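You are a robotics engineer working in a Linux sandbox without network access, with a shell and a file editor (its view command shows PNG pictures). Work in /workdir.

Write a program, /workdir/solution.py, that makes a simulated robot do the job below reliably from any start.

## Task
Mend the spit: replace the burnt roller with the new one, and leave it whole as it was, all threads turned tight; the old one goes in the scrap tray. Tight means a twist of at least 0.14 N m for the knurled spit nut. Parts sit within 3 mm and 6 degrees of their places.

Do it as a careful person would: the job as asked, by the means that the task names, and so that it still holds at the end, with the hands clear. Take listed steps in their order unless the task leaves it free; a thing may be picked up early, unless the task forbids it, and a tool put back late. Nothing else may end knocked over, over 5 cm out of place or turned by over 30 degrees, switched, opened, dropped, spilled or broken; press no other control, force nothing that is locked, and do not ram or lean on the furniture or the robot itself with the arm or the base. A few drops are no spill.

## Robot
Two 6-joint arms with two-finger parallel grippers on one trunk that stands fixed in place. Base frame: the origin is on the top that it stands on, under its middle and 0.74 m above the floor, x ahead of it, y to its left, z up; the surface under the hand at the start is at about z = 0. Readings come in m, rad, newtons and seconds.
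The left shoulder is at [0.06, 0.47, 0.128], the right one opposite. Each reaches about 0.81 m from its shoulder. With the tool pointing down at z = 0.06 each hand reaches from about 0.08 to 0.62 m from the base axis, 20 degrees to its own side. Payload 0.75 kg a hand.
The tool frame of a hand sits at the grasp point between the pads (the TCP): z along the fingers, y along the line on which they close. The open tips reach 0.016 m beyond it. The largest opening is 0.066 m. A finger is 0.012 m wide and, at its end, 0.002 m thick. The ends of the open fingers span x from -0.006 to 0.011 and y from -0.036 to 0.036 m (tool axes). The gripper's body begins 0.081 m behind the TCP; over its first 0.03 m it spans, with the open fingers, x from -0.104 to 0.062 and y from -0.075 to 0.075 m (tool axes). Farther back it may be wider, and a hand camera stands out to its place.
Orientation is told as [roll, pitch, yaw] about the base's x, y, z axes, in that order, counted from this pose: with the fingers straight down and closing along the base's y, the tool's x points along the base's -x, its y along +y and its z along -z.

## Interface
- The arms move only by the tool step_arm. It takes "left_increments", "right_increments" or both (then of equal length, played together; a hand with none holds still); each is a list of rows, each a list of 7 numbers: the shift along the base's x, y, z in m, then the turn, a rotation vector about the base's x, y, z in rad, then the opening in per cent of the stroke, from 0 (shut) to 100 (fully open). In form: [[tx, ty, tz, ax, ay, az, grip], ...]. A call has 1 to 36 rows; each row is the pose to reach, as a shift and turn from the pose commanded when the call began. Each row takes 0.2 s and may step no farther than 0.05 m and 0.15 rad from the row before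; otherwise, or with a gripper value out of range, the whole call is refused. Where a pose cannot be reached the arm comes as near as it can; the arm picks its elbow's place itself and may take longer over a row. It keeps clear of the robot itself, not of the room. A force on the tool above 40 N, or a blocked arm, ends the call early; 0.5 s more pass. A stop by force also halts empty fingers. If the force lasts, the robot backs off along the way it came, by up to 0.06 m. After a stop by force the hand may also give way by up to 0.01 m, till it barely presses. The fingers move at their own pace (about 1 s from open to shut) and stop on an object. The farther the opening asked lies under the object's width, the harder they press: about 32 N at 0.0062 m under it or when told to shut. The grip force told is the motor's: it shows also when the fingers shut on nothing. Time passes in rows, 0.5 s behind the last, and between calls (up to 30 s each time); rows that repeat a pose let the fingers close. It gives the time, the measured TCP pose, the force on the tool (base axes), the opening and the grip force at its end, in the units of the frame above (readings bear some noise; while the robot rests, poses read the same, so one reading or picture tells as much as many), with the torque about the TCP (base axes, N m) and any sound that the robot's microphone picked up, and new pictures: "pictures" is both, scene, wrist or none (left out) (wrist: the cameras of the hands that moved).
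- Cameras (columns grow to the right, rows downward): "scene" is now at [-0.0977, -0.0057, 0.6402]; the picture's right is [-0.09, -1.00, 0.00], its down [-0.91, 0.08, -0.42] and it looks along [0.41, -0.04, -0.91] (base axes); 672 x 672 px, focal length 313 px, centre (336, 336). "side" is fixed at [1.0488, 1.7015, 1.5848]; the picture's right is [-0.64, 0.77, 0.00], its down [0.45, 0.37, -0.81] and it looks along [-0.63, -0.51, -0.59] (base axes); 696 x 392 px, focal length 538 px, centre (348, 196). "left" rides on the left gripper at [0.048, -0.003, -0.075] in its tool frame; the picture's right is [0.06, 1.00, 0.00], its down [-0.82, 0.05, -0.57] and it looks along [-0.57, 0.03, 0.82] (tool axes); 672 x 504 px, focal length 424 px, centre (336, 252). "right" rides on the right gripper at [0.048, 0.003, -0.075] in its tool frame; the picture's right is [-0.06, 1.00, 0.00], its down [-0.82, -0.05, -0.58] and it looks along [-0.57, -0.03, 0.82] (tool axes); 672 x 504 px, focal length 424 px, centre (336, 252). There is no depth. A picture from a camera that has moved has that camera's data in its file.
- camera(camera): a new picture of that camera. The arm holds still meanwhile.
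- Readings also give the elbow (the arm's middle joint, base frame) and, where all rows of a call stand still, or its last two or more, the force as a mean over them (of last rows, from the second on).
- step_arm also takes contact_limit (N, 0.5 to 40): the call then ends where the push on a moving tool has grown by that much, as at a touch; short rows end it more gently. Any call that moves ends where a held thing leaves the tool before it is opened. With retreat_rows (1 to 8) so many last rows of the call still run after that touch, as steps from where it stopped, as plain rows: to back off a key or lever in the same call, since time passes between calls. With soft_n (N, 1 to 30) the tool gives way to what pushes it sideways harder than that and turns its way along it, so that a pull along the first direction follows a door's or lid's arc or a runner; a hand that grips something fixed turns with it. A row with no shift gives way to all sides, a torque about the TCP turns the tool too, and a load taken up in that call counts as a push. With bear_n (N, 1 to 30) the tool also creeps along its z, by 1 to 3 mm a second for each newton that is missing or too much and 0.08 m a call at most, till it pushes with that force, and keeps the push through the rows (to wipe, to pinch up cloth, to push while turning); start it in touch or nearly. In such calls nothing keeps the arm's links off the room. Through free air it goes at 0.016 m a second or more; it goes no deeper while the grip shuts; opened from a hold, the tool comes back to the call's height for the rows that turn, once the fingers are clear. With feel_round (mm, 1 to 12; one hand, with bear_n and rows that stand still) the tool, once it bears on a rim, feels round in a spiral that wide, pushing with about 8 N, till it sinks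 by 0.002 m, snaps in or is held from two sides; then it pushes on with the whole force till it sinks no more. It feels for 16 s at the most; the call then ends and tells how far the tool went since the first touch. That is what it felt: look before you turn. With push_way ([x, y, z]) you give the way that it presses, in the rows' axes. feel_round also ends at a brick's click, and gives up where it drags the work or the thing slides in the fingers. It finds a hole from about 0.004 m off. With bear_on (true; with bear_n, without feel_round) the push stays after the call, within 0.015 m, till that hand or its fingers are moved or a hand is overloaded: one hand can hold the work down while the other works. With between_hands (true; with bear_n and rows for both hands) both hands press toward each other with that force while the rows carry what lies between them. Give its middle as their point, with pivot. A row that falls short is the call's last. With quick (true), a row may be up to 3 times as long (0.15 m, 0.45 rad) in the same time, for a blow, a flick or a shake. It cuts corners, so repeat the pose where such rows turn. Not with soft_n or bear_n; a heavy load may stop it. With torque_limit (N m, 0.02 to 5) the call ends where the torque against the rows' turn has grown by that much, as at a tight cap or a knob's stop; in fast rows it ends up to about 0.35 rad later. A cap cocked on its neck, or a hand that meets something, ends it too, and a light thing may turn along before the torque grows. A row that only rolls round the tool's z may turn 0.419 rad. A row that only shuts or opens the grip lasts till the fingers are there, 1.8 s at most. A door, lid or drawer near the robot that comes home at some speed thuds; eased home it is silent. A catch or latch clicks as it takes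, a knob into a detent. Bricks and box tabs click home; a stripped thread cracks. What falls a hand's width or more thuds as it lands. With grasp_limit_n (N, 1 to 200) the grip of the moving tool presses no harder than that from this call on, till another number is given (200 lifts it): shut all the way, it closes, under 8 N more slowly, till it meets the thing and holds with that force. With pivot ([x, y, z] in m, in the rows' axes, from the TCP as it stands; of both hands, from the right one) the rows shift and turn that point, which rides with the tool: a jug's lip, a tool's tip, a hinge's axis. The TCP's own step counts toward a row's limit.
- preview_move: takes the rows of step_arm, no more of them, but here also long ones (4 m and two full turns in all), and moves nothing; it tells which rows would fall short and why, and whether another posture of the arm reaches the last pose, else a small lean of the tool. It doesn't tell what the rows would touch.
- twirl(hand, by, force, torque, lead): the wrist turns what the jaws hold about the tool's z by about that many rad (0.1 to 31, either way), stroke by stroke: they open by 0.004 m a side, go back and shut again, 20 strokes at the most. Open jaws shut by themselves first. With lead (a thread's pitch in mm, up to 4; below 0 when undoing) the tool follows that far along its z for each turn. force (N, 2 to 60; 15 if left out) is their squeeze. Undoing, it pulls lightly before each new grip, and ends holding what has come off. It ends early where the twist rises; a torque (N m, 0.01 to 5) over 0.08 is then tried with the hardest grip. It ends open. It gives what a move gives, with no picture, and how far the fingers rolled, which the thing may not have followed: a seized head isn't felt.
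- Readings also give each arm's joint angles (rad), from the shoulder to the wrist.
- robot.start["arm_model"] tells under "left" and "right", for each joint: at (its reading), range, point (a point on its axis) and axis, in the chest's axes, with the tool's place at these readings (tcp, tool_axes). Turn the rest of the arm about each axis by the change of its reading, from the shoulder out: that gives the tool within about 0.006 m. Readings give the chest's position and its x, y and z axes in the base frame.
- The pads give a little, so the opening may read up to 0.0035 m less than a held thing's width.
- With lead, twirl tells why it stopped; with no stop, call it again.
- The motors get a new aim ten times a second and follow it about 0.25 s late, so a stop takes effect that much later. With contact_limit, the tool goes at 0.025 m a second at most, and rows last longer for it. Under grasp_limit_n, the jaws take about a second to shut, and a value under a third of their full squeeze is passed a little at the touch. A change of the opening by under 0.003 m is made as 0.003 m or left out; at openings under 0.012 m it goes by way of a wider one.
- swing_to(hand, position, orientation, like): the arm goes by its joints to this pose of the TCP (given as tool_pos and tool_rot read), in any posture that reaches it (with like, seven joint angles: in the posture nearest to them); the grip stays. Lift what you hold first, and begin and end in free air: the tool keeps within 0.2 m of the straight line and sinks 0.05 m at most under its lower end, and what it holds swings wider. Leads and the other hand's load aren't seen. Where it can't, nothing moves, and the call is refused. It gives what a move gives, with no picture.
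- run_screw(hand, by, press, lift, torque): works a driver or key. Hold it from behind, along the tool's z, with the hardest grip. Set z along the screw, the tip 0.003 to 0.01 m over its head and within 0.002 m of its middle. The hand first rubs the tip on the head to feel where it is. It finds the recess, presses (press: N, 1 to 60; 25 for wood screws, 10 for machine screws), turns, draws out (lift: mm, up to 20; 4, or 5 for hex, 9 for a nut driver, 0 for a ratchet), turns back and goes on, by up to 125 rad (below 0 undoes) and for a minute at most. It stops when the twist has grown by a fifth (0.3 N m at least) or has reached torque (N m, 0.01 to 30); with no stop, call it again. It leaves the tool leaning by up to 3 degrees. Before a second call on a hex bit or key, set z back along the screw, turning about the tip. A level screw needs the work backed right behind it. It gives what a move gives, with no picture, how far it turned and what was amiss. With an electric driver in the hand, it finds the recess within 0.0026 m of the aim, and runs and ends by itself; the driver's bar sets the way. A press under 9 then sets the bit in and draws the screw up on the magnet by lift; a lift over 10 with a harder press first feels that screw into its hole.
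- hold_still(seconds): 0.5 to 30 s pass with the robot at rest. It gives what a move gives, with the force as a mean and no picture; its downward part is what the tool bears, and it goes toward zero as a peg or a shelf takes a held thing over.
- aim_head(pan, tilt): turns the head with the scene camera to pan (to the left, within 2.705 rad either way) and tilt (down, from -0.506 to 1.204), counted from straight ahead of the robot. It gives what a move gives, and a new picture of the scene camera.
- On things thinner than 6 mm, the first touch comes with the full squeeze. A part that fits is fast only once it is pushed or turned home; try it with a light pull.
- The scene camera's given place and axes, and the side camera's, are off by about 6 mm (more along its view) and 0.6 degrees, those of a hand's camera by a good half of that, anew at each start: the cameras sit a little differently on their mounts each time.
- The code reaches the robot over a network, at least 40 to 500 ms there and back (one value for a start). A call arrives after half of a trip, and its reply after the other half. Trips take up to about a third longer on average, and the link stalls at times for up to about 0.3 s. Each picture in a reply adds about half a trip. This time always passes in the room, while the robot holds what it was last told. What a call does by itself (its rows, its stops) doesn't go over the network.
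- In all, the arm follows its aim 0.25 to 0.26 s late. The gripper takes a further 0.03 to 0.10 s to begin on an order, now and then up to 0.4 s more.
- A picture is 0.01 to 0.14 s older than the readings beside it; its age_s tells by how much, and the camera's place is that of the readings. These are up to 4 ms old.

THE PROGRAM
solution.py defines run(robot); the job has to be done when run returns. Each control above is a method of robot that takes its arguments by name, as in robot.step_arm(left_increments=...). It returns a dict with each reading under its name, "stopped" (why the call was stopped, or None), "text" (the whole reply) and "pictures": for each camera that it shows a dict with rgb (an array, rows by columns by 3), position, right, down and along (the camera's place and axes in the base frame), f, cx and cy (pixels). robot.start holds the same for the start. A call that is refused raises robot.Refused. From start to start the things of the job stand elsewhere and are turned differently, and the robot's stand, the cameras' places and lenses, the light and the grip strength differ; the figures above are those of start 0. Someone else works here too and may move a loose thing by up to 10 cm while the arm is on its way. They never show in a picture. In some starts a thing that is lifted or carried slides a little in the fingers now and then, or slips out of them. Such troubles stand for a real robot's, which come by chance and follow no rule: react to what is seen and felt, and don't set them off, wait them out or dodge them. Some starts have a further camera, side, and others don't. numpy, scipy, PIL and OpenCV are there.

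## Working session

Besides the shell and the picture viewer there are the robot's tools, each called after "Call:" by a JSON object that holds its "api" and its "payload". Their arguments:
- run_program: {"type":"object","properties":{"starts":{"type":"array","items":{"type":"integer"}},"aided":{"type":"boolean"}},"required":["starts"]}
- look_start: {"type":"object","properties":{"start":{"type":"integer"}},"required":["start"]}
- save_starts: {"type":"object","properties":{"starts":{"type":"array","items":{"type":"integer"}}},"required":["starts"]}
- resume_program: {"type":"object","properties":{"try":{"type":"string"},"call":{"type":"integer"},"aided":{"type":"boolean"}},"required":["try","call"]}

Start 0 reads:
time_s: 0.0
left_tool_pos: [0.3004, 0.4698, 0.326]
left_tool_rot: [0.002, 0.007, 0.002]
left_force: [-0.1, 0.0, -0.1]
left_ft_torque: [0.01, -0.02, 0.0]
left_gripper_width: 0.066
left_grasp_force: 0.0
left_joint angles: [0.002, -0.335, 0.0, 1.585, -0.002, 1.901, 0.002]
left_elbow: [0.0179, 0.4699, 0.431]
right_tool_pos: [0.2677, -0.2316, 0.3708]
right_tool_rot: [-0.005, 0.007, 0.002]
right_force: [0.2, -0.2, 0.1]
right_ft_torque: [-0.05, 0.0, 0.03]
right_gripper_width: 0.066
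right_grasp_force: 0.0
right_joint angles: [0.853, -0.021, 0.0, 1.1, 0.002, 2.07, 0.852]
right_elbow: [0.095, -0.4301, 0.429]
chest position: [-0.0, 0.0001, 0.1278]
chest axes: [[1.0, -0.0002, 0.0], [0.0002, 1.0, 0.0], [0.0, 0.0, 1.0]]
head pan, tilt: [-0.091, 1.141]
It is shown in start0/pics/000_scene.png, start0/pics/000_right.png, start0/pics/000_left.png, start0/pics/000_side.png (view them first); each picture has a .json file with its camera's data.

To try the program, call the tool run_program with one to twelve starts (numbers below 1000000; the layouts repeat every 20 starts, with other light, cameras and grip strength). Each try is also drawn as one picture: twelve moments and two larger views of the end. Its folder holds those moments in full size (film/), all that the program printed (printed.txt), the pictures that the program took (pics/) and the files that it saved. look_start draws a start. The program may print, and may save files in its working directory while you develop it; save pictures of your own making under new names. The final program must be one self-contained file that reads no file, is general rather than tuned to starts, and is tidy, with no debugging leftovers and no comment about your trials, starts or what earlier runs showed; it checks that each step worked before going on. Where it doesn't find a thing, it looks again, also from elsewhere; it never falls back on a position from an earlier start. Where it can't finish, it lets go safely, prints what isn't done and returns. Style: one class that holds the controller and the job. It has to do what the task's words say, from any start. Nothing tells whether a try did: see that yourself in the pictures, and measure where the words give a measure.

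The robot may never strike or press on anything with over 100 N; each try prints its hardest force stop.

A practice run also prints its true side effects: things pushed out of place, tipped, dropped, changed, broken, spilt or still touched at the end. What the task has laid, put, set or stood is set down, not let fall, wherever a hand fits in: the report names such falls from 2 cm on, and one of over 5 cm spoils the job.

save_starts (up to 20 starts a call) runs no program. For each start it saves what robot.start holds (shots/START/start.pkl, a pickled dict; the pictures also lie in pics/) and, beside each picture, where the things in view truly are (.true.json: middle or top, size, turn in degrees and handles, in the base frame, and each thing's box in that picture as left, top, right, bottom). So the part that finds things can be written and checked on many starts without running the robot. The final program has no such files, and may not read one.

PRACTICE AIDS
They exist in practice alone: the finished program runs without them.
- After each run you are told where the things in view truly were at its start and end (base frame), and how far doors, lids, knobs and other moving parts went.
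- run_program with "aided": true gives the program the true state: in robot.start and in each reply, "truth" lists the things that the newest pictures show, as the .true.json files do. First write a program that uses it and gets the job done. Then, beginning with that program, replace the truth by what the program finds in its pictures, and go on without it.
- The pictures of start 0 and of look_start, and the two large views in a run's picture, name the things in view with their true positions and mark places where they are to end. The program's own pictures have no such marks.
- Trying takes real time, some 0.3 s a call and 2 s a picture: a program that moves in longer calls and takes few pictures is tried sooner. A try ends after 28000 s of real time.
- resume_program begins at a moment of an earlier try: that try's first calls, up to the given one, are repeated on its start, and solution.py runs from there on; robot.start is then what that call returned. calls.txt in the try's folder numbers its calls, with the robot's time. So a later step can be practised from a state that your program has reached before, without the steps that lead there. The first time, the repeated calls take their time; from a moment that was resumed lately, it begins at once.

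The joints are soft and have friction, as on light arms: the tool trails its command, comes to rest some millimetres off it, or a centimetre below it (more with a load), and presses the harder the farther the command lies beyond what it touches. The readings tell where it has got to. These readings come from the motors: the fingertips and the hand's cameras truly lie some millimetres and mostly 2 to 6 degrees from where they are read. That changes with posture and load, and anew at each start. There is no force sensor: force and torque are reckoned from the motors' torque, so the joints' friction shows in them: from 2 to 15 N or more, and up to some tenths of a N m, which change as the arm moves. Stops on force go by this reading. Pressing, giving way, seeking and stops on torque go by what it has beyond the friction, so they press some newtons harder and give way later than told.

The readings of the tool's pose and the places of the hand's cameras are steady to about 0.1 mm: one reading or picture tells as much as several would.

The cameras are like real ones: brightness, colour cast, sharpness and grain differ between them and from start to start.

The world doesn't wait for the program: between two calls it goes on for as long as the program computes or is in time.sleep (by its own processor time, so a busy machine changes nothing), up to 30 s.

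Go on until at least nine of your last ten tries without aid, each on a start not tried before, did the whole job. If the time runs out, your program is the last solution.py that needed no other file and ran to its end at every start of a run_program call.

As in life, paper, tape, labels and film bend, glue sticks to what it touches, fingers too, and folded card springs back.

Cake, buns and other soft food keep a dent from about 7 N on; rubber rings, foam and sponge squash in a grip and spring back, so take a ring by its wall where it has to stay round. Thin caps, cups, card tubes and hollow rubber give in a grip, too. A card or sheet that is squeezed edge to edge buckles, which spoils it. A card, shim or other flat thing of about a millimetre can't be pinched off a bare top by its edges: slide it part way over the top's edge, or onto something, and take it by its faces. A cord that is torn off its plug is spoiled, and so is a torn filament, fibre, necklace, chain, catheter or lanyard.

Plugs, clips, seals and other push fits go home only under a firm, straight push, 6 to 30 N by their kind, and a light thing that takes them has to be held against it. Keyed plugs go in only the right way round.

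```bash
cd /workdir; ls -la; find . -type f | head -50; cat start0/pics/*.json; nproc; free -g; python3 -c "import cv2, scipy, numpy, sys; print(cv2.__version__, scipy.__version__, numpy.__version__, sys.version)"
```

```text
total 16
drwxr-xr-x  4 agent agent 4096 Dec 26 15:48 .
drwxr-xr-x 22 root  root  4096 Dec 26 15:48 ..
drwxr-xr-x  2 agent agent 4096 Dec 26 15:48 pics
drwxr-xr-x  3 agent agent 4096 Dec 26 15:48 start0
./start0/pics/000_scene.png
./start0/pics/000_left.json
./start0/pics/000_left.png
./start0/pics/000_scene.json
./start0/pics/000_right.png
./start0/pics/000_side.json
./start0/pics/000_right.json
./start0/pics/000_side.png
{"position": [0.2535, 0.4679, 0.4012], "right": [-0.0603, 0.9981, 0.0004], "down": [0.8215, 0.0493, 0.568], "along": [0.5669, 0.0345, -0.8231], "f": 423.5, "cx": 336.0, "cy": 252.0, "age_s": 0.035}{"position": [0.2208, -0.2288, 0.4455], "right": [0.0584, 0.9983, -0.0074], "down": [0.8207, -0.0438, 0.5696], "along": [0.5683, -0.0394, -0.8219], "f": 423.5, "cx": 336.0, "cy": 252.0, "age_s": 0.04}{"position": [-0.0977, -0.0057, 0.6402], "right": [-0.0912, -0.9958, 0.0], "down": [-0.9058, 0.083, -0.4155], "along": [0.4138, -0.0379, -0.9096], "f": 313.3, "cx": 336.0, "cy": 336.0, "age_s": 0.033}{"position": [1.0488, 1.7015, 1.5848], "right": [-0.635, 0.7725, 0.0], "down": [0.4532, 0.3725, -0.8098], "along": [-0.6256, -0.5142, -0.5867], "f": 538.5, "cx": 348.0, "cy": 196.0, "age_s": 0.024}2
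               total        used        free      shared  buff/cache   available
Mem:               3           0           3           0           0           3
Swap:              0           0           0
4.12.0 1.16.1 2.3.5 3.13.15 (main, Aug  5 2026, 12:25:43) [GCC 15.3.0]
```

View /workdir/start0/pics/000_scene.png

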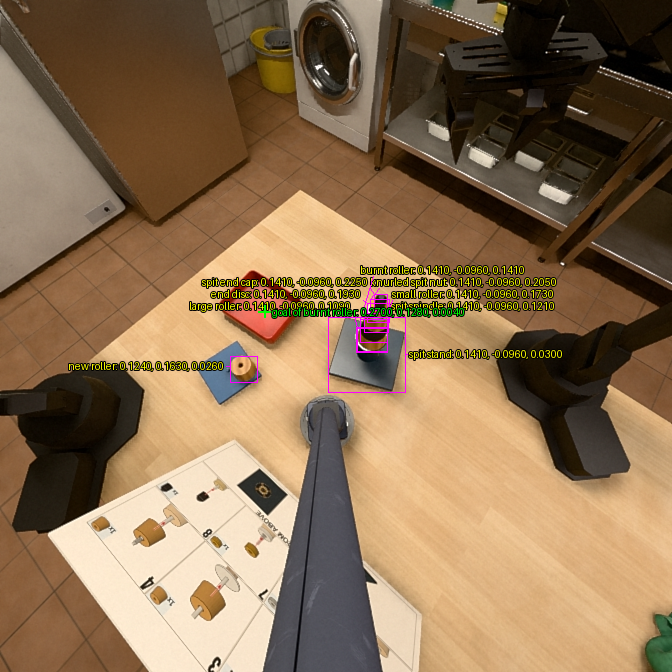

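View /workdir/start0/pics/000_right.png

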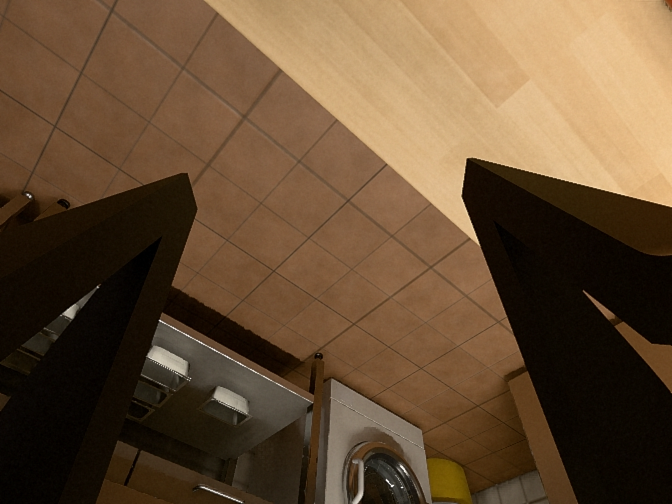

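View /workdir/start0/pics/000_left.png

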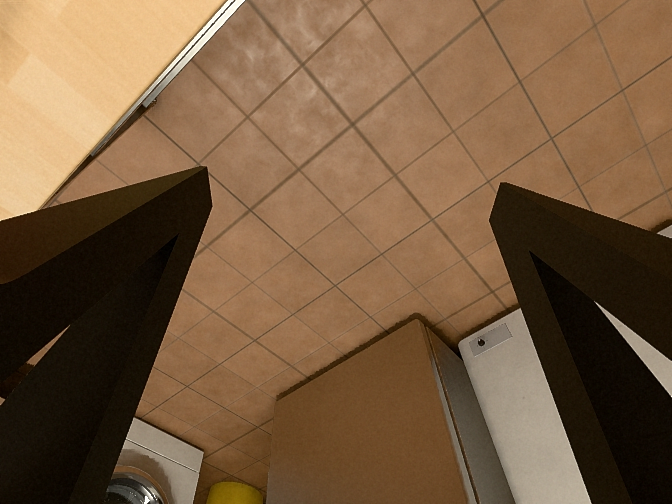

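View /workdir/start0/pics/000_side.png

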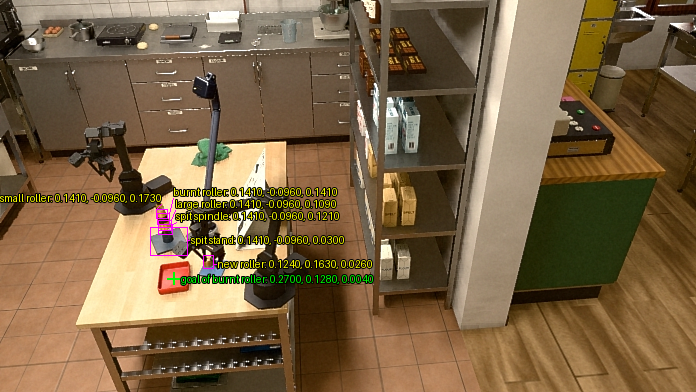

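Call:
{"api": "save_starts", "payload": {"starts": [0,1,2,3,4,5,6,7,8,9,10,11,12,13,14,15,16,17,18,19]}}

```text
shots/0: start.pkl, pics/000_scene.true.json, pics/000_right.true.json, pics/000_left.true.json, pics/000_side.true.json
shots/1: start.pkl, pics/000_scene.true.json, pics/000_right.true.json, pics/000_left.true.json, pics/000_side.true.json
shots/2: start.pkl, pics/000_scene.true.json, pics/000_right.true.json, pics/000_left.true.json, pics/000_side.true.json
shots/3: start.pkl, pics/000_scene.true.json, pics/000_right.true.json, pics/000_left.true.json, pics/000_side.true.json
shots/4: start.pkl, pics/000_scene.true.json, pics/000_right.true.json, pics/000_left.true.json, pics/000_side.true.json
shots/5: start.pkl, pics/000_scene.true.json, pics/000_right.true.json, pics/000_left.true.json, pics/000_side.true.json
shots/6: start.pkl, pics/000_scene.true.json, pics/000_right.true.json, pics/000_left.true.json, pics/000_side.true.json
shots/7: start.pkl, pics/000_scene.true.json, pics/000_right.true.json, pics/000_left.true.json, pics/000_side.true.json
shots/8: start.pkl, pics/000_scene.true.json, pics/000_right.true.json, pics/000_left.true.json, pics/000_side.true.json
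shots/9: start.pkl, pics/000_scene.true.json, pics/000_right.true.json, pics/000_left.true.json, pics/000_side.true.json
shots/10: start.pkl, pics/000_scene.true.json, pics/000_right.true.json, pics/000_left.true.json, pics/000_side.true.json
shots/11: start.pkl, pics/000_scene.true.json, pics/000_right.true.json, pics/000_left.true.json, pics/000_side.true.json
shots/12: start.pkl, pics/000_scene.true.json, pics/000_right.true.json, pics/000_left.true.json, pics/000_side.true.json
shots/13: start.pkl, pics/000_scene.true.json, pics/000_right.true.json, pics/000_left.true.json, pics/000_side.true.json
shots/14: start.pkl, pics/000_scene.true.json, pics/000_right.true.json, pics/000_left.true.json, pics/000_side.true.json
shots/15: start.pkl, pics/000_scene.true.json, pics/000_right.true.json, pics/000_left.true.json, pics/000_side.true.json
shots/16: start.pkl, pics/000_scene.true.json, pics/000_right.true.json, pics/000_left.true.json, pics/000_side.true.json
shots/17: start.pkl, pics/000_scene.true.json, pics/000_right.true.json, pics/000_left.true.json, pics/000_side.true.json
shots/18: start.pkl, pics/000_scene.true.json, pics/000_right.true.json, pics/000_left.true.json, pics/000_side.true.json
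shots/19: start.pkl, pics/000_scene.true.json, pics/000_right.true.json, pics/000_left.true.json, pics/000_side.true.json
```

```bash
cd /workdir; ls -R shots/0 pics; cat shots/0/pics/000_scene.true.json; echo; python3 -c "
import pickle
d=pickle.load(open('shots/0/start.pkl','rb'))
for k,v in d.items():
    if k=='pictures':
        for c,p in v.items(): print(c,{a:(b if a!='rgb' else b.shape) for a,b in p.items()})
    else: print(k,':',v)
"
```

```text
pics:

shots/0:
pics
start.pkl

shots/0/pics:
000_left.json
000_left.png
000_left.true.json
000_right.json
000_right.png
000_right.true.json
000_scene.json
000_scene.png
000_scene.true.json
000_side.json
000_side.png
000_side.true.json
{"time_s": 0.0, "things": [{"name": "spit stand", "centre": [0.141, -0.096, 0.03], "size": [0.136, 0.136, 0.06], "yaw": 69.0, "tilt": 0, "foot_top_z": [0.0, 0.06], "box": [328, 317, 405, 392]}, {"name": "spit spindle", "centre": [0.141, -0.096, 0.121], "size": [0.06, 0.06, 0.21], "yaw": 69.0, "tilt": 0, "foot_top_z": [0.016, 0.226], "box": [356, 327, 387, 352]}, {"name": "large roller", "centre": [0.141, -0.096, 0.109], "size": [0.054, 0.054, 0.032], "yaw": 69.0, "tilt": 0, "foot_top_z": [0.093, 0.125], "box": [357, 328, 387, 351]}, {"name": "new roller", "centre": [0.124, 0.163, 0.026], "size": [0.046, 0.046, 0.032], "yaw": 50.0, "tilt": 0, "foot_top_z": [0.01, 0.042], "box": [230, 356, 257, 382]}, {"name": "small roller", "centre": [0.141, -0.096, 0.173], "size": [0.039, 0.039, 0.032], "yaw": 69.0, "tilt": 0, "foot_top_z": [0.157, 0.189], "box": [364, 313, 388, 332]}, {"name": "end disc", "centre": [0.141, -0.096, 0.193], "size": [0.032, 0.034, 0.008], "yaw": 69.0, "tilt": 0, "foot_top_z": [0.189, 0.197], "box": [367, 303, 389, 322]}, {"name": "knurled spit nut", "centre": [0.141, -0.096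, 0.205], "size": [0.027, 0.028, 0.014], "yaw": 69.0, "tilt": 0, "foot_top_z": [0.198, 0.212], "box": [370, 299, 389, 317]}, {"name": "spit end cap", "centre": [0.141, -0.096, 0.225], "size": [0.018, 0.018, 0.023], "yaw": 69.0, "tilt": 0, "foot_top_z": [0.213, 0.236], "box": [374, 294, 387, 310]}, {"name": "burnt roller", "centre": [0.141, -0.096, 0.141], "size": [0.046, 0.046, 0.032], "yaw": 69.0, "tilt": 0, "foot_top_z": [0.125, 0.157], "box": [360, 319, 387, 342]}, {"name": "cone spit scrap", "top": [0.27, 0.128, 0.004], "size": [0.144, 0.114], "yaw": 51.0}]}
stopped : None
text : time_s: 0.0
left_tool_pos: [0.3004, 0.4698, 0.326]
left_tool_rot: [0.002, 0.007, 0.002]
left_force: [-0.1, 0.0, -0.1]
left_ft_torque: [0.01, -0.02, 0.0]
left_gripper_width: 0.066
left_grasp_force: 0.0
left_joint angles: [0.002, -0.335, 0.0, 1.585, -0.002, 1.901, 0.002]
left_elbow: [0.0179, 0.4699, 0.431]
right_tool_pos: [0.2677, -0.2316, 0.3708]
right_tool_rot: [-0.005, 0.007, 0.002]
right_force: [0.2, -0.2, 0.1]
right_ft_torque: [-0.05, 0.0, 0.03]
right_gripper_width: 0.066
right_grasp_force: 0.0
right_joint angles: [0.853, -0.021, 0.0, 1.1, 0.002, 2.07, 0.852]
right_elbow: [0.095, -0.4301, 0.429]
chest position: [-0.0, 0.0001, 0.1278]
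chest axes: [[1.0, -0.0002, 0.0], [0.0002, 1.0, 0.0], [0.0, 0.0, 1.0]]
head pan, tilt: [-0.091, 1.141]
time_s : 0.0
left_tool_pos : [0.3004, 0.4698, 0.326]
left_tool_rot : [0.002, 0.007, 0.002]
left_force : [-0.1, 0.0, -0.1]
left_ft_torque : [0.01, -0.02, 0.0]
left_gripper_width : 0.066
left_grasp_force : 0.0
left_joint angles : [0.002, -0.335, 0.0, 1.585, -0.002, 1.901, 0.002]
left_elbow : [0.0179, 0.4699, 0.431]
right_tool_pos : [0.2677, -0.2316, 0.3708]
right_tool_rot : [-0.005, 0.007, 0.002]
right_force : [0.2, -0.2, 0.1]
right_ft_torque : [-0.05, 0.0, 0.03]
right_gripper_width : 0.066
right_grasp_force : 0.0
right_joint angles : [0.853, -0.021, 0.0, 1.1, 0.002, 2.07, 0.852]
right_elbow : [0.095, -0.4301, 0.429]
chest position : [-0.0, 0.0001, 0.1278]
chest axes : [[1.0, -0.0002, 0.0], [0.0002, 1.0, 0.0], [0.0, 0.0, 1.0]]
head pan, tilt : [-0.091, 1.141]
scene {'position': array([-0.0977, -0.0057,  0.6402]), 'right': array([-0.0912, -0.9958,  0.    ]), 'down': array([-0.9058,  0.083 , -0.4155]), 'along': array([ 0.4138, -0.0379, -0.9096]), 'f': 313.3, 'cx': 336.0, 'cy': 336.0, 'age_s': 0.033, 'rgb': (672, 672, 3)}
right {'position': array([ 0.2208, -0.2288,  0.4455]), 'right': array([ 0.0584,  0.9983, -0.0074]), 'down': array([ 0.8207, -0.0438,  0.5696]), 'along': array([ 0.5683, -0.0394, -0.8219]), 'f': 423.5, 'cx': 336.0, 'cy': 252.0, 'age_s': 0.04, 'rgb': (504, 672, 3)}
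left {'position': array([0.2535, 0.4679, 0.4012]), 'right': array([-6.030e-02,  9.981e-01,  4.000e-04]), 'down': array([0.8215, 0.0493, 0.568 ]), 'along': array([ 0.5669,  0.0345, -0.8231]), 'f': 423.5, 'cx': 336.0, 'cy': 252.0, 'age_s': 0.035, 'rgb': (504, 672, 3)}
side {'position': array([1.0488, 1.7015, 1.5848]), 'right': array([-0.635 ,  0.7725,  0.    ]), 'down': array([ 0.4532,  0.3725, -0.8098]), 'along': array([-0.6256, -0.5142, -0.5867]), 'f': 538.5, 'cx': 348.0, 'cy': 196.0, 'age_s': 0.024, 'rgb': (392, 696, 3)}
arm_model : {'left': {'at': [0.00192, -0.33545, 0.0, 1.58476, -0.00105, 1.90084, 0.00209], 'range': [[-3.05433, 3.05433], [-1.81514, 1.22173], [0.0, 0.0], [0.03491, 3.10669], [-3.05433, 3.05433], [-1.8326, 2.19911], [-3.05433, 3.05433]], 'point': [[0.06, 0.47, -0.048], [0.06, 0.47, 0.0], [0.06, 0.47, 0.0], [0.0175, 0.4701, 0.3029], [0.2072, 0.4697, 0.3661], [0.3021, 0.4695, 0.3977], [0.3012, 0.4696, 0.293]], 'axis': [[0.0, 0.0, -1.0], [0.0019, 1.0, 0.0], [0.0, 0.0, 0.0], [0.0019, 1.0, 0.0], [-0.9488, 0.0018, -0.316], [0.0016, 1.0, 0.001], [0.0086, -0.001, 1.0]], 'slides': [False, False, False, False, False, False, False], 'tcp': [0.3005, 0.4697, 0.198], 'tool_axes': [[-1.0, -0.0013, 0.0078], [-0.0013, 1.0, 0.001], [-0.0078, 0.001, -1.0]]}, 'right': {'at': [0.85312, -0.02042, 0.0, 1.10008, 0.00192, 2.07048, 0.8512], 'range': [[-3.05433, 3.05433], [-1.81514, 1.22173], [0.0, 0.0], [0.03491, 3.10669], [-3.05433, 3.05433], [-1.8326, 2.19911], [-3.05433, 3.05433]], 'point': [[0.06, -0.47, -0.048], [0.06, -0.47, 0.0], [0.06, -0.47, 0.0], [0.0951, -0.4298, 0.3012], [0.2111, -0.2969, 0.3955], [0.2691, -0.2305, 0.4427], [0.2684, -0.231, 0.3379]], 'axis': [[0.0, 0.0, 1.0], [-0.7533, 0.6576, 0.0], [0.0, 0.0, 0.0], [-0.7533, 0.6576, 0.0], [0.5799, 0.6643, 0.4716], [-0.7539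, 0.6569, 0.0017], [-0.007, -0.0054, -1.0]], 'slides': [False, False, False, False, False, False, False], 'tcp': [0.2678, -0.2315, 0.2429], 'tool_axes': [[-1.0, -0.002, 0.0062], [-0.002, 1.0, -0.0054], [-0.0062, -0.0054, -1.0]]}}
```

```bash
cd /workdir; python3 -c "
import json,pickle
for s in range(20):
    t=json.load(open(f'shots/{s}/pics/000_scene.true.json'))['things']
    d=pickle.load(open(f'shots/{s}/start.pkl','rb'))
    print('---',s, d['left_tool_pos'], d['right_tool_pos'], d['head pan, tilt'], list(d['pictures']), d['pictures']['scene']['position'], d['pictures']['scene']['f'], d['pictures']['left']['f'], d['chest position'])
    for x in t:
        print('  ',x['name'], x.get('centre',x.get('top')), x['size'], x['yaw'], x.get('foot_top_z'))
"
```

```text
--- 0 [0.3004, 0.4698, 0.326] [0.2677, -0.2316, 0.3708] [-0.091, 1.141] ['scene', 'right', 'left', 'side'] [-0.0977 -0.0057  0.6402] 313.3 423.5 [-0.0, 0.0001, 0.1278]
   spit stand [0.141, -0.096, 0.03] [0.136, 0.136, 0.06] 69.0 [0.0, 0.06]
   spit spindle [0.141, -0.096, 0.121] [0.06, 0.06, 0.21] 69.0 [0.016, 0.226]
   large roller [0.141, -0.096, 0.109] [0.054, 0.054, 0.032] 69.0 [0.093, 0.125]
   new roller [0.124, 0.163, 0.026] [0.046, 0.046, 0.032] 50.0 [0.01, 0.042]
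   small roller [0.141, -0.096, 0.173] [0.039, 0.039, 0.032] 69.0 [0.157, 0.189]
   end disc [0.141, -0.096, 0.193] [0.032, 0.034, 0.008] 69.0 [0.189, 0.197]
   knurled spit nut [0.141, -0.096, 0.205] [0.027, 0.028, 0.014] 69.0 [0.198, 0.212]
   spit end cap [0.141, -0.096, 0.225] [0.018, 0.018, 0.023] 69.0 [0.213, 0.236]
   burnt roller [0.141, -0.096, 0.141] [0.046, 0.046, 0.032] 69.0 [0.125, 0.157]
   cone spit scrap [0.27, 0.128, 0.004] [0.144, 0.114] 51.0 None
--- 1 [0.3084, 0.2837, 0.3436] [0.3003, -0.47, 0.3263] [0.169, 1.201] ['scene', 'right', 'left', 'side'] [-0.1028  0.0097  0.6367] 280.1 423.5 [-0.0002, -0.0, 0.1279]
   spit stand [0.14, 0.057, 0.03] [0.136, 0.136, 0.06] 55.0 [0.0, 0.06]
   spit spindle [0.14, 0.057, 0.121] [0.06, 0.06, 0.21] 55.0 [0.016, 0.226]
   large roller [0.14, 0.057, 0.109] [0.054, 0.054, 0.032] 55.0 [0.093, 0.125]
   new roller [0.149, 0.272, 0.026] [0.046, 0.046, 0.032] -9.0 [0.01, 0.042]
   small roller [0.14, 0.057, 0.173] [0.039, 0.039, 0.032] 55.0 [0.157, 0.189]
   end disc [0.14, 0.057, 0.193] [0.032, 0.034, 0.008] 55.0 [0.189, 0.197]
   knurled spit nut [0.14, 0.057, 0.205] [0.027, 0.028, 0.014] 55.0 [0.198, 0.212]
   spit end cap [0.14, 0.057, 0.225] [0.018, 0.018, 0.023] 55.0 [0.213, 0.236]
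   burnt roller [0.14, 0.057, 0.141] [0.046, 0.046, 0.032] 55.0 [0.125, 0.157]
   cone spit scrap [0.308, 0.181, 0.004] [0.144, 0.114] 41.0 None
   scrap tray [0.308, 0.181, 0.018] [0.15, 0.12, 0.035] 41.0 [0.0, 0.035]
   roller board [0.166, 0.235, 0.01] [0.1, 0.1, 0.019] 45.0 [0.0, 0.019]Traceback (most recent call last):
  File "<string>", line 6, in <module>
    print('---',s, d['left_tool_pos'], d['right_tool_pos'], d['head pan, tilt'], list(d['pictures']), d['pictures']['scene']['position'], d['pictures']['scene']['f'], d['pictures']['left']['f'], d['chest position'])
                                                            ~^^^^^^^^^^^^^^^^^^
KeyError: 'head pan, tilt'
```

```bash
cd /workdir; mkdir -p v; python3 -c "
from PIL import Image
for k in range(5):
    W=Image.new('RGB',(1344,1344))
    for i in range(4):
        W.paste(Image.open(f'shots/{k*4+i}/pics/000_scene.png'),((i%2)*672,(i//2)*672))
    W.save(f'v/m{k}.png')
"
```

```text
(no output)
```

```bash
cd /workdir; python3 -c "
import json,pickle
for s in range(20):
    t=json.load(open(f'shots/{s}/pics/000_scene.true.json'))['things']
    d=pickle.load(open(f'shots/{s}/start.pkl','rb'))
    print('---',s, d['left_tool_pos'], d['right_tool_pos'], d.get('head pan, tilt'), list(d['pictures']), d['pictures']['scene']['position'], d['pictures']['scene']['along'],d['pictures']['scene']['f'], d['pictures']['left']['f'], d.get('chest position'))
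    for x in t:
        if x['name'] in ('spit stand','new roller','burnt roller','cone spit scrap','roller board') or x['name'] not in ('spit spindle','large roller','small roller','end disc','knurled spit nut','spit end cap','scrap tray'):
            print('  ',x['name'], x.get('centre',x.get('top')), x['size'], x['yaw'], x.get('foot_top_z'))
    print('    ',[(x['name'],x.get('foot_top_z'),x['size'][0]) for x in t if x['name'] in ('spit spindle','large roller','small roller','end disc','knurled spit nut','spit end cap')])
"; python3 -c "
import pickle
d=pickle.load(open('/workdir/shots/2/start.pkl','rb')); print(d['text']); print(d.keys())"
```

```text
--- 0 [0.3004, 0.4698, 0.326] [0.2677, -0.2316, 0.3708] [-0.091, 1.141] ['scene', 'right', 'left', 'side'] [-0.0977 -0.0057  0.6402] [ 0.4138 -0.0379 -0.9096] 313.3 423.5 [-0.0, 0.0001, 0.1278]
   spit stand [0.141, -0.096, 0.03] [0.136, 0.136, 0.06] 69.0 [0.0, 0.06]
   new roller [0.124, 0.163, 0.026] [0.046, 0.046, 0.032] 50.0 [0.01, 0.042]
   burnt roller [0.141, -0.096, 0.141] [0.046, 0.046, 0.032] 69.0 [0.125, 0.157]
   cone spit scrap [0.27, 0.128, 0.004] [0.144, 0.114] 51.0 None
     [('spit spindle', [0.016, 0.226], 0.06), ('large roller', [0.093, 0.125], 0.054), ('small roller', [0.157, 0.189], 0.039), ('end disc', [0.189, 0.197], 0.032), ('knurled spit nut', [0.198, 0.212], 0.027), ('spit end cap', [0.213, 0.236], 0.018)]
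--- 1 [0.3084, 0.2837, 0.3436] [0.3003, -0.47, 0.3263] [0.169, 1.201] ['scene', 'right', 'left', 'side'] [-0.1028  0.0097  0.6367] [ 0.3572  0.0609 -0.932 ] 280.1 423.5 [-0.0002, -0.0, 0.1279]
   spit stand [0.14, 0.057, 0.03] [0.136, 0.136, 0.06] 55.0 [0.0, 0.06]
   new roller [0.149, 0.272, 0.026] [0.046, 0.046, 0.032] -9.0 [0.01, 0.042]
   burnt roller [0.14, 0.057, 0.141] [0.046, 0.046, 0.032] 55.0 [0.125, 0.157]
   cone spit scrap [0.308, 0.181, 0.004] [0.144, 0.114] 41.0 None
   roller board [0.166, 0.235, 0.01] [0.1, 0.1, 0.019] 45.0 [0.0, 0.019]
     [('spit spindle', [0.016, 0.226], 0.06), ('large roller', [0.093, 0.125], 0.054), ('small roller', [0.157, 0.189], 0.039), ('end disc', [0.189, 0.197], 0.032), ('knurled spit nut', [0.198, 0.212], 0.027), ('spit end cap', [0.213, 0.236], 0.018)]
--- 2 [0.3004, 0.4699, 0.3403] [0.3165, -0.3752, 0.3434] None ['scene', 'right', 'left', 'side'] [ 1.3404 -1.1798  0.9222] [-0.4223  0.7968 -0.4322] 470.5 423.5 [-0.0002, 0.0001, 0.128]
   spit stand [0.187, -0.041, 0.03] [0.136, 0.136, 0.06] -37.0 [0.0, 0.06]
   new roller [0.466, -0.172, 0.022] [0.046, 0.046, 0.032] -79.0 [-0.003, 0.047]
   burnt roller [0.187, -0.041, 0.141] [0.046, 0.046, 0.032] -37.0 [0.125, 0.157]
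   cone spit scrap [0.312, -0.313, 0.004] [0.144, 0.114] -35.0 None
   roller board [0.382, -0.17, 0.01] [0.1, 0.1, 0.019] -45.0 [0.0, 0.019]
   cone spit leaflet [0.322, 0.143, 0.133] [0.42, 0.193, 0.265] -43.0 [0.0, 0.265]
     [('spit spindle', [0.016, 0.226], 0.06), ('large roller', [0.093, 0.125], 0.054), ('small roller', [0.157, 0.189], 0.039), ('end disc', [0.189, 0.197], 0.032), ('knurled spit nut', [0.198, 0.212], 0.027), ('spit end cap', [0.213, 0.236], 0.018)]
--- 3 [0.2949, 0.1972, 0.3429] [0.3004, -0.4702, 0.3267] [0.36, 1.201] ['scene', 'right', 'left', 'side'] [-0.1031  0.0214  0.6297] [ 0.3391  0.1277 -0.932 ] 292.8 423.5 [0.0001, -0.0, 0.1278]
   spit stand [0.211, 0.019, 0.03] [0.136, 0.136, 0.06] 63.0 [0.0, 0.06]
   new roller [0.158, 0.295, 0.026] [0.046, 0.046, 0.032] 161.0 [0.01, 0.042]
   burnt roller [0.211, 0.019, 0.141] [0.046, 0.046, 0.032] 63.0 [0.125, 0.157]
   cone spit scrap [0.34, 0.194, 0.004] [0.144, 0.114] 43.0 None
   roller board [0.167, 0.266, 0.01] [0.1, 0.1, 0.019] 35.0 [0.0, 0.019]
     [('spit spindle', [0.016, 0.226], 0.06), ('large roller', [0.093, 0.125], 0.054), ('small roller', [0.157, 0.189], 0.039), ('end disc', [0.189, 0.197], 0.032), ('knurled spit nut', [0.198, 0.212], 0.027), ('spit end cap', [0.213, 0.236], 0.018)]
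--- 4 [0.2969, 0.1935, 0.343] [0.2744, -0.0959, 0.3412] [0.096, 1.201] ['scene', 'right', 'left', 'side'] [-0.1022  0.0056  0.6367] [ 0.3607  0.0346 -0.932 ] 300.5 423.5 [-0.0001, -0.0001, 0.1281]
   spit stand [0.202, -0.003, 0.03] [0.136, 0.136, 0.06] 0.0 [0.0, 0.06]
   new roller [0.224, 0.246, 0.026] [0.046, 0.046, 0.032] 26.0 [0.01, 0.042]
   burnt roller [0.202, -0.003, 0.141] [0.046, 0.046, 0.032] 0.0 [0.125, 0.157]
   cone spit scrap [0.318, 0.177, 0.004] [0.144, 0.114] 45.0 None
   roller board [0.176, 0.24, 0.01] [0.1, 0.1, 0.019] 69.0 [0.0, 0.019]
     [('spit spindle', [0.016, 0.226], 0.06), ('large roller', [0.093, 0.125], 0.054), ('small roller', [0.157, 0.189], 0.039), ('end disc', [0.189, 0.197], 0.032), ('knurled spit nut', [0.198, 0.212], 0.027), ('spit end cap', [0.213, 0.236], 0.018)]
--- 5 [0.2925, 0.2001, 0.3432] [0.3009, -0.4699, 0.3264] None ['scene', 'right', 'left', 'side'] [1.033  1.1315 0.5577] [-0.8159 -0.5065 -0.2787] 373.3 423.5 [0.0001, -0.0, 0.1279]
   spit stand [0.195, -0.008, 0.03] [0.136, 0.136, 0.06] -3.0 [0.0, 0.06]
   new roller [0.15, 0.299, 0.026] [0.046, 0.046, 0.032] -46.0 [0.01, 0.042]
   burnt roller [0.195, -0.008, 0.141] [0.046, 0.046, 0.032] -3.0 [0.125, 0.157]
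   cone spit scrap [0.331, 0.234, 0.004] [0.144, 0.114] 45.0 None
   roller board [0.176, 0.261, 0.01] [0.1, 0.1, 0.019] 44.0 [0.0, 0.019]
     [('spit spindle', [0.016, 0.226], 0.06), ('large roller', [0.093, 0.125], 0.054), ('small roller', [0.157, 0.189], 0.039), ('end disc', [0.189, 0.197], 0.032), ('knurled spit nut', [0.198, 0.212], 0.027), ('spit end cap', [0.213, 0.236], 0.018)]
--- 6 [0.2936, 0.4351, 0.3441] [0.3009, -0.4701, 0.3263] None ['scene', 'right', 'left', 'side'] [1.4839 0.4626 0.8319] [-0.8482 -0.3108 -0.4289] 868.0 423.5 [-0.0001, -0.0001, 0.1278]
   spit stand [0.134, 0.11, 0.03] [0.136, 0.136, 0.06] 34.0 [0.0, 0.06]
   new roller [0.182, 0.305, 0.026] [0.046, 0.046, 0.032] 161.0 [0.01, 0.042]
   burnt roller [0.134, 0.11, 0.141] [0.046, 0.046, 0.032] 34.0 [0.125, 0.157]
   cone spit scrap [0.352, 0.227, 0.004] [0.144, 0.114] 45.0 None
   roller board [0.195, 0.273, 0.01] [0.1, 0.1, 0.019] 38.0 [0.0, 0.019]
     [('spit spindle', [0.016, 0.226], 0.06), ('large roller', [0.093, 0.125], 0.054), ('small roller', [0.157, 0.189], 0.039), ('end disc', [0.189, 0.197], 0.032), ('knurled spit nut', [0.198, 0.212], 0.027), ('spit end cap', [0.213, 0.236], 0.018)]
--- 7 [0.2805, 0.3105, 0.3709] [0.3003, -0.47, 0.3261] [0.377, 1.061] ['scene', 'right', 'left', 'side'] [-0.0962  0.0253  0.6455] [ 0.4539  0.1795 -0.8728] 297.4 423.5 [0.0, 0.0, 0.128]
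   spit stand [0.253, 0.089, 0.03] [0.136, 0.136, 0.06] 5.0 [0.0, 0.06]
   new roller [0.263, 0.371, 0.024] [0.046, 0.046, 0.032] -127.0 [-0.001, 0.05]
   burnt roller [0.253, 0.089, 0.141] [0.046, 0.046, 0.032] 5.0 [0.125, 0.157]
   cone spit scrap [0.381, 0.257, 0.004] [0.144, 0.114] 28.0 None
   roller board [0.225, 0.327, 0.01] [0.1, 0.1, 0.019] 42.0 [0.0, 0.019]
     [('spit spindle', [0.016, 0.226], 0.06), ('large roller', [0.093, 0.125], 0.054), ('small roller', [0.157, 0.189], 0.039), ('end disc', [0.189, 0.197], 0.032), ('knurled spit nut', [0.198, 0.212], 0.027), ('spit end cap', [0.213, 0.236], 0.018)]
--- 8 [0.3011, 0.4703, 0.3428] [0.2862, -0.2091, 0.3435] [-0.454, 1.122] ['scene', 'right', 'left', 'side'] [-0.1024 -0.0281  0.6415] [ 0.3901 -0.1906 -0.9008] 322.6 423.5 [0.0, -0.0, 0.1278]
   spit stand [0.308, -0.064, 0.03] [0.136, 0.136, 0.06] -15.0 [0.0, 0.06]
   new roller [0.434, -0.265, 0.026] [0.046, 0.046, 0.032] -94.0 [0.01, 0.042]
   burnt roller [0.308, -0.064, 0.141] [0.046, 0.046, 0.032] -15.0 [0.125, 0.157]
   cone spit scrap [0.256, -0.294, 0.004] [0.144, 0.114] -96.0 None
time_s: 0.0
left_tool_pos: [0.3004, 0.4699, 0.3403]
left_tool_rot: [0.002, 0.005, 0.003]
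left_force: [0.3, 0.4, 0.1]
left_ft_torque: [-0.01, 0.07, -0.01]
left_gripper_width: 0.0659
left_grasp_force: 0.0
left_joint angles: [0.002, -0.321, 0.0, 1.522, -0.002, 1.948, 0.003]
left_elbow: [0.0221, 0.4701, 0.4312]
right_tool_pos: [0.3165, -0.3752, 0.3434]
right_tool_rot: [-0.005, 0.007, 0.002]
right_force: [0.1, -0.3, -0.5]
right_ft_torque: [-0.04, 0.04, 0.0]
right_gripper_width: 0.0659
right_grasp_force: 0.1
right_joint angles: [0.356, -0.209, 0.0, 1.407, -0.002, 1.953, 0.353]
right_elbow: [0.056, -0.472, 0.4338]
chest position: [-0.0002, 0.0001, 0.128]
chest axes: [[1.0, 0.0, 0.0], [0.0, 1.0, 0.0], [0.0, 0.0, 1.0]]
dict_keys(['stopped', 'text', 'time_s', 'left_tool_pos', 'left_tool_rot', 'left_force', 'left_ft_torque', 'left_gripper_width', 'left_grasp_force', 'left_joint angles', 'left_elbow', 'right_tool_pos', 'right_tool_rot', 'right_force', 'right_ft_torque', 'right_gripper_width', 'right_grasp_force', 'right_joint angles', 'right_elbow', 'chest position', 'chest axes', 'pictures', 'arm_model'])Traceback (most recent call last):
  File "<string>", line 9, in <module>
    print('  ',x['name'], x.get('centre',x.get('top')), x['size'], x['yaw'], x.get('foot_top_z'))
                                                        ~^^^^^^^^
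KeyError: 'size'
```

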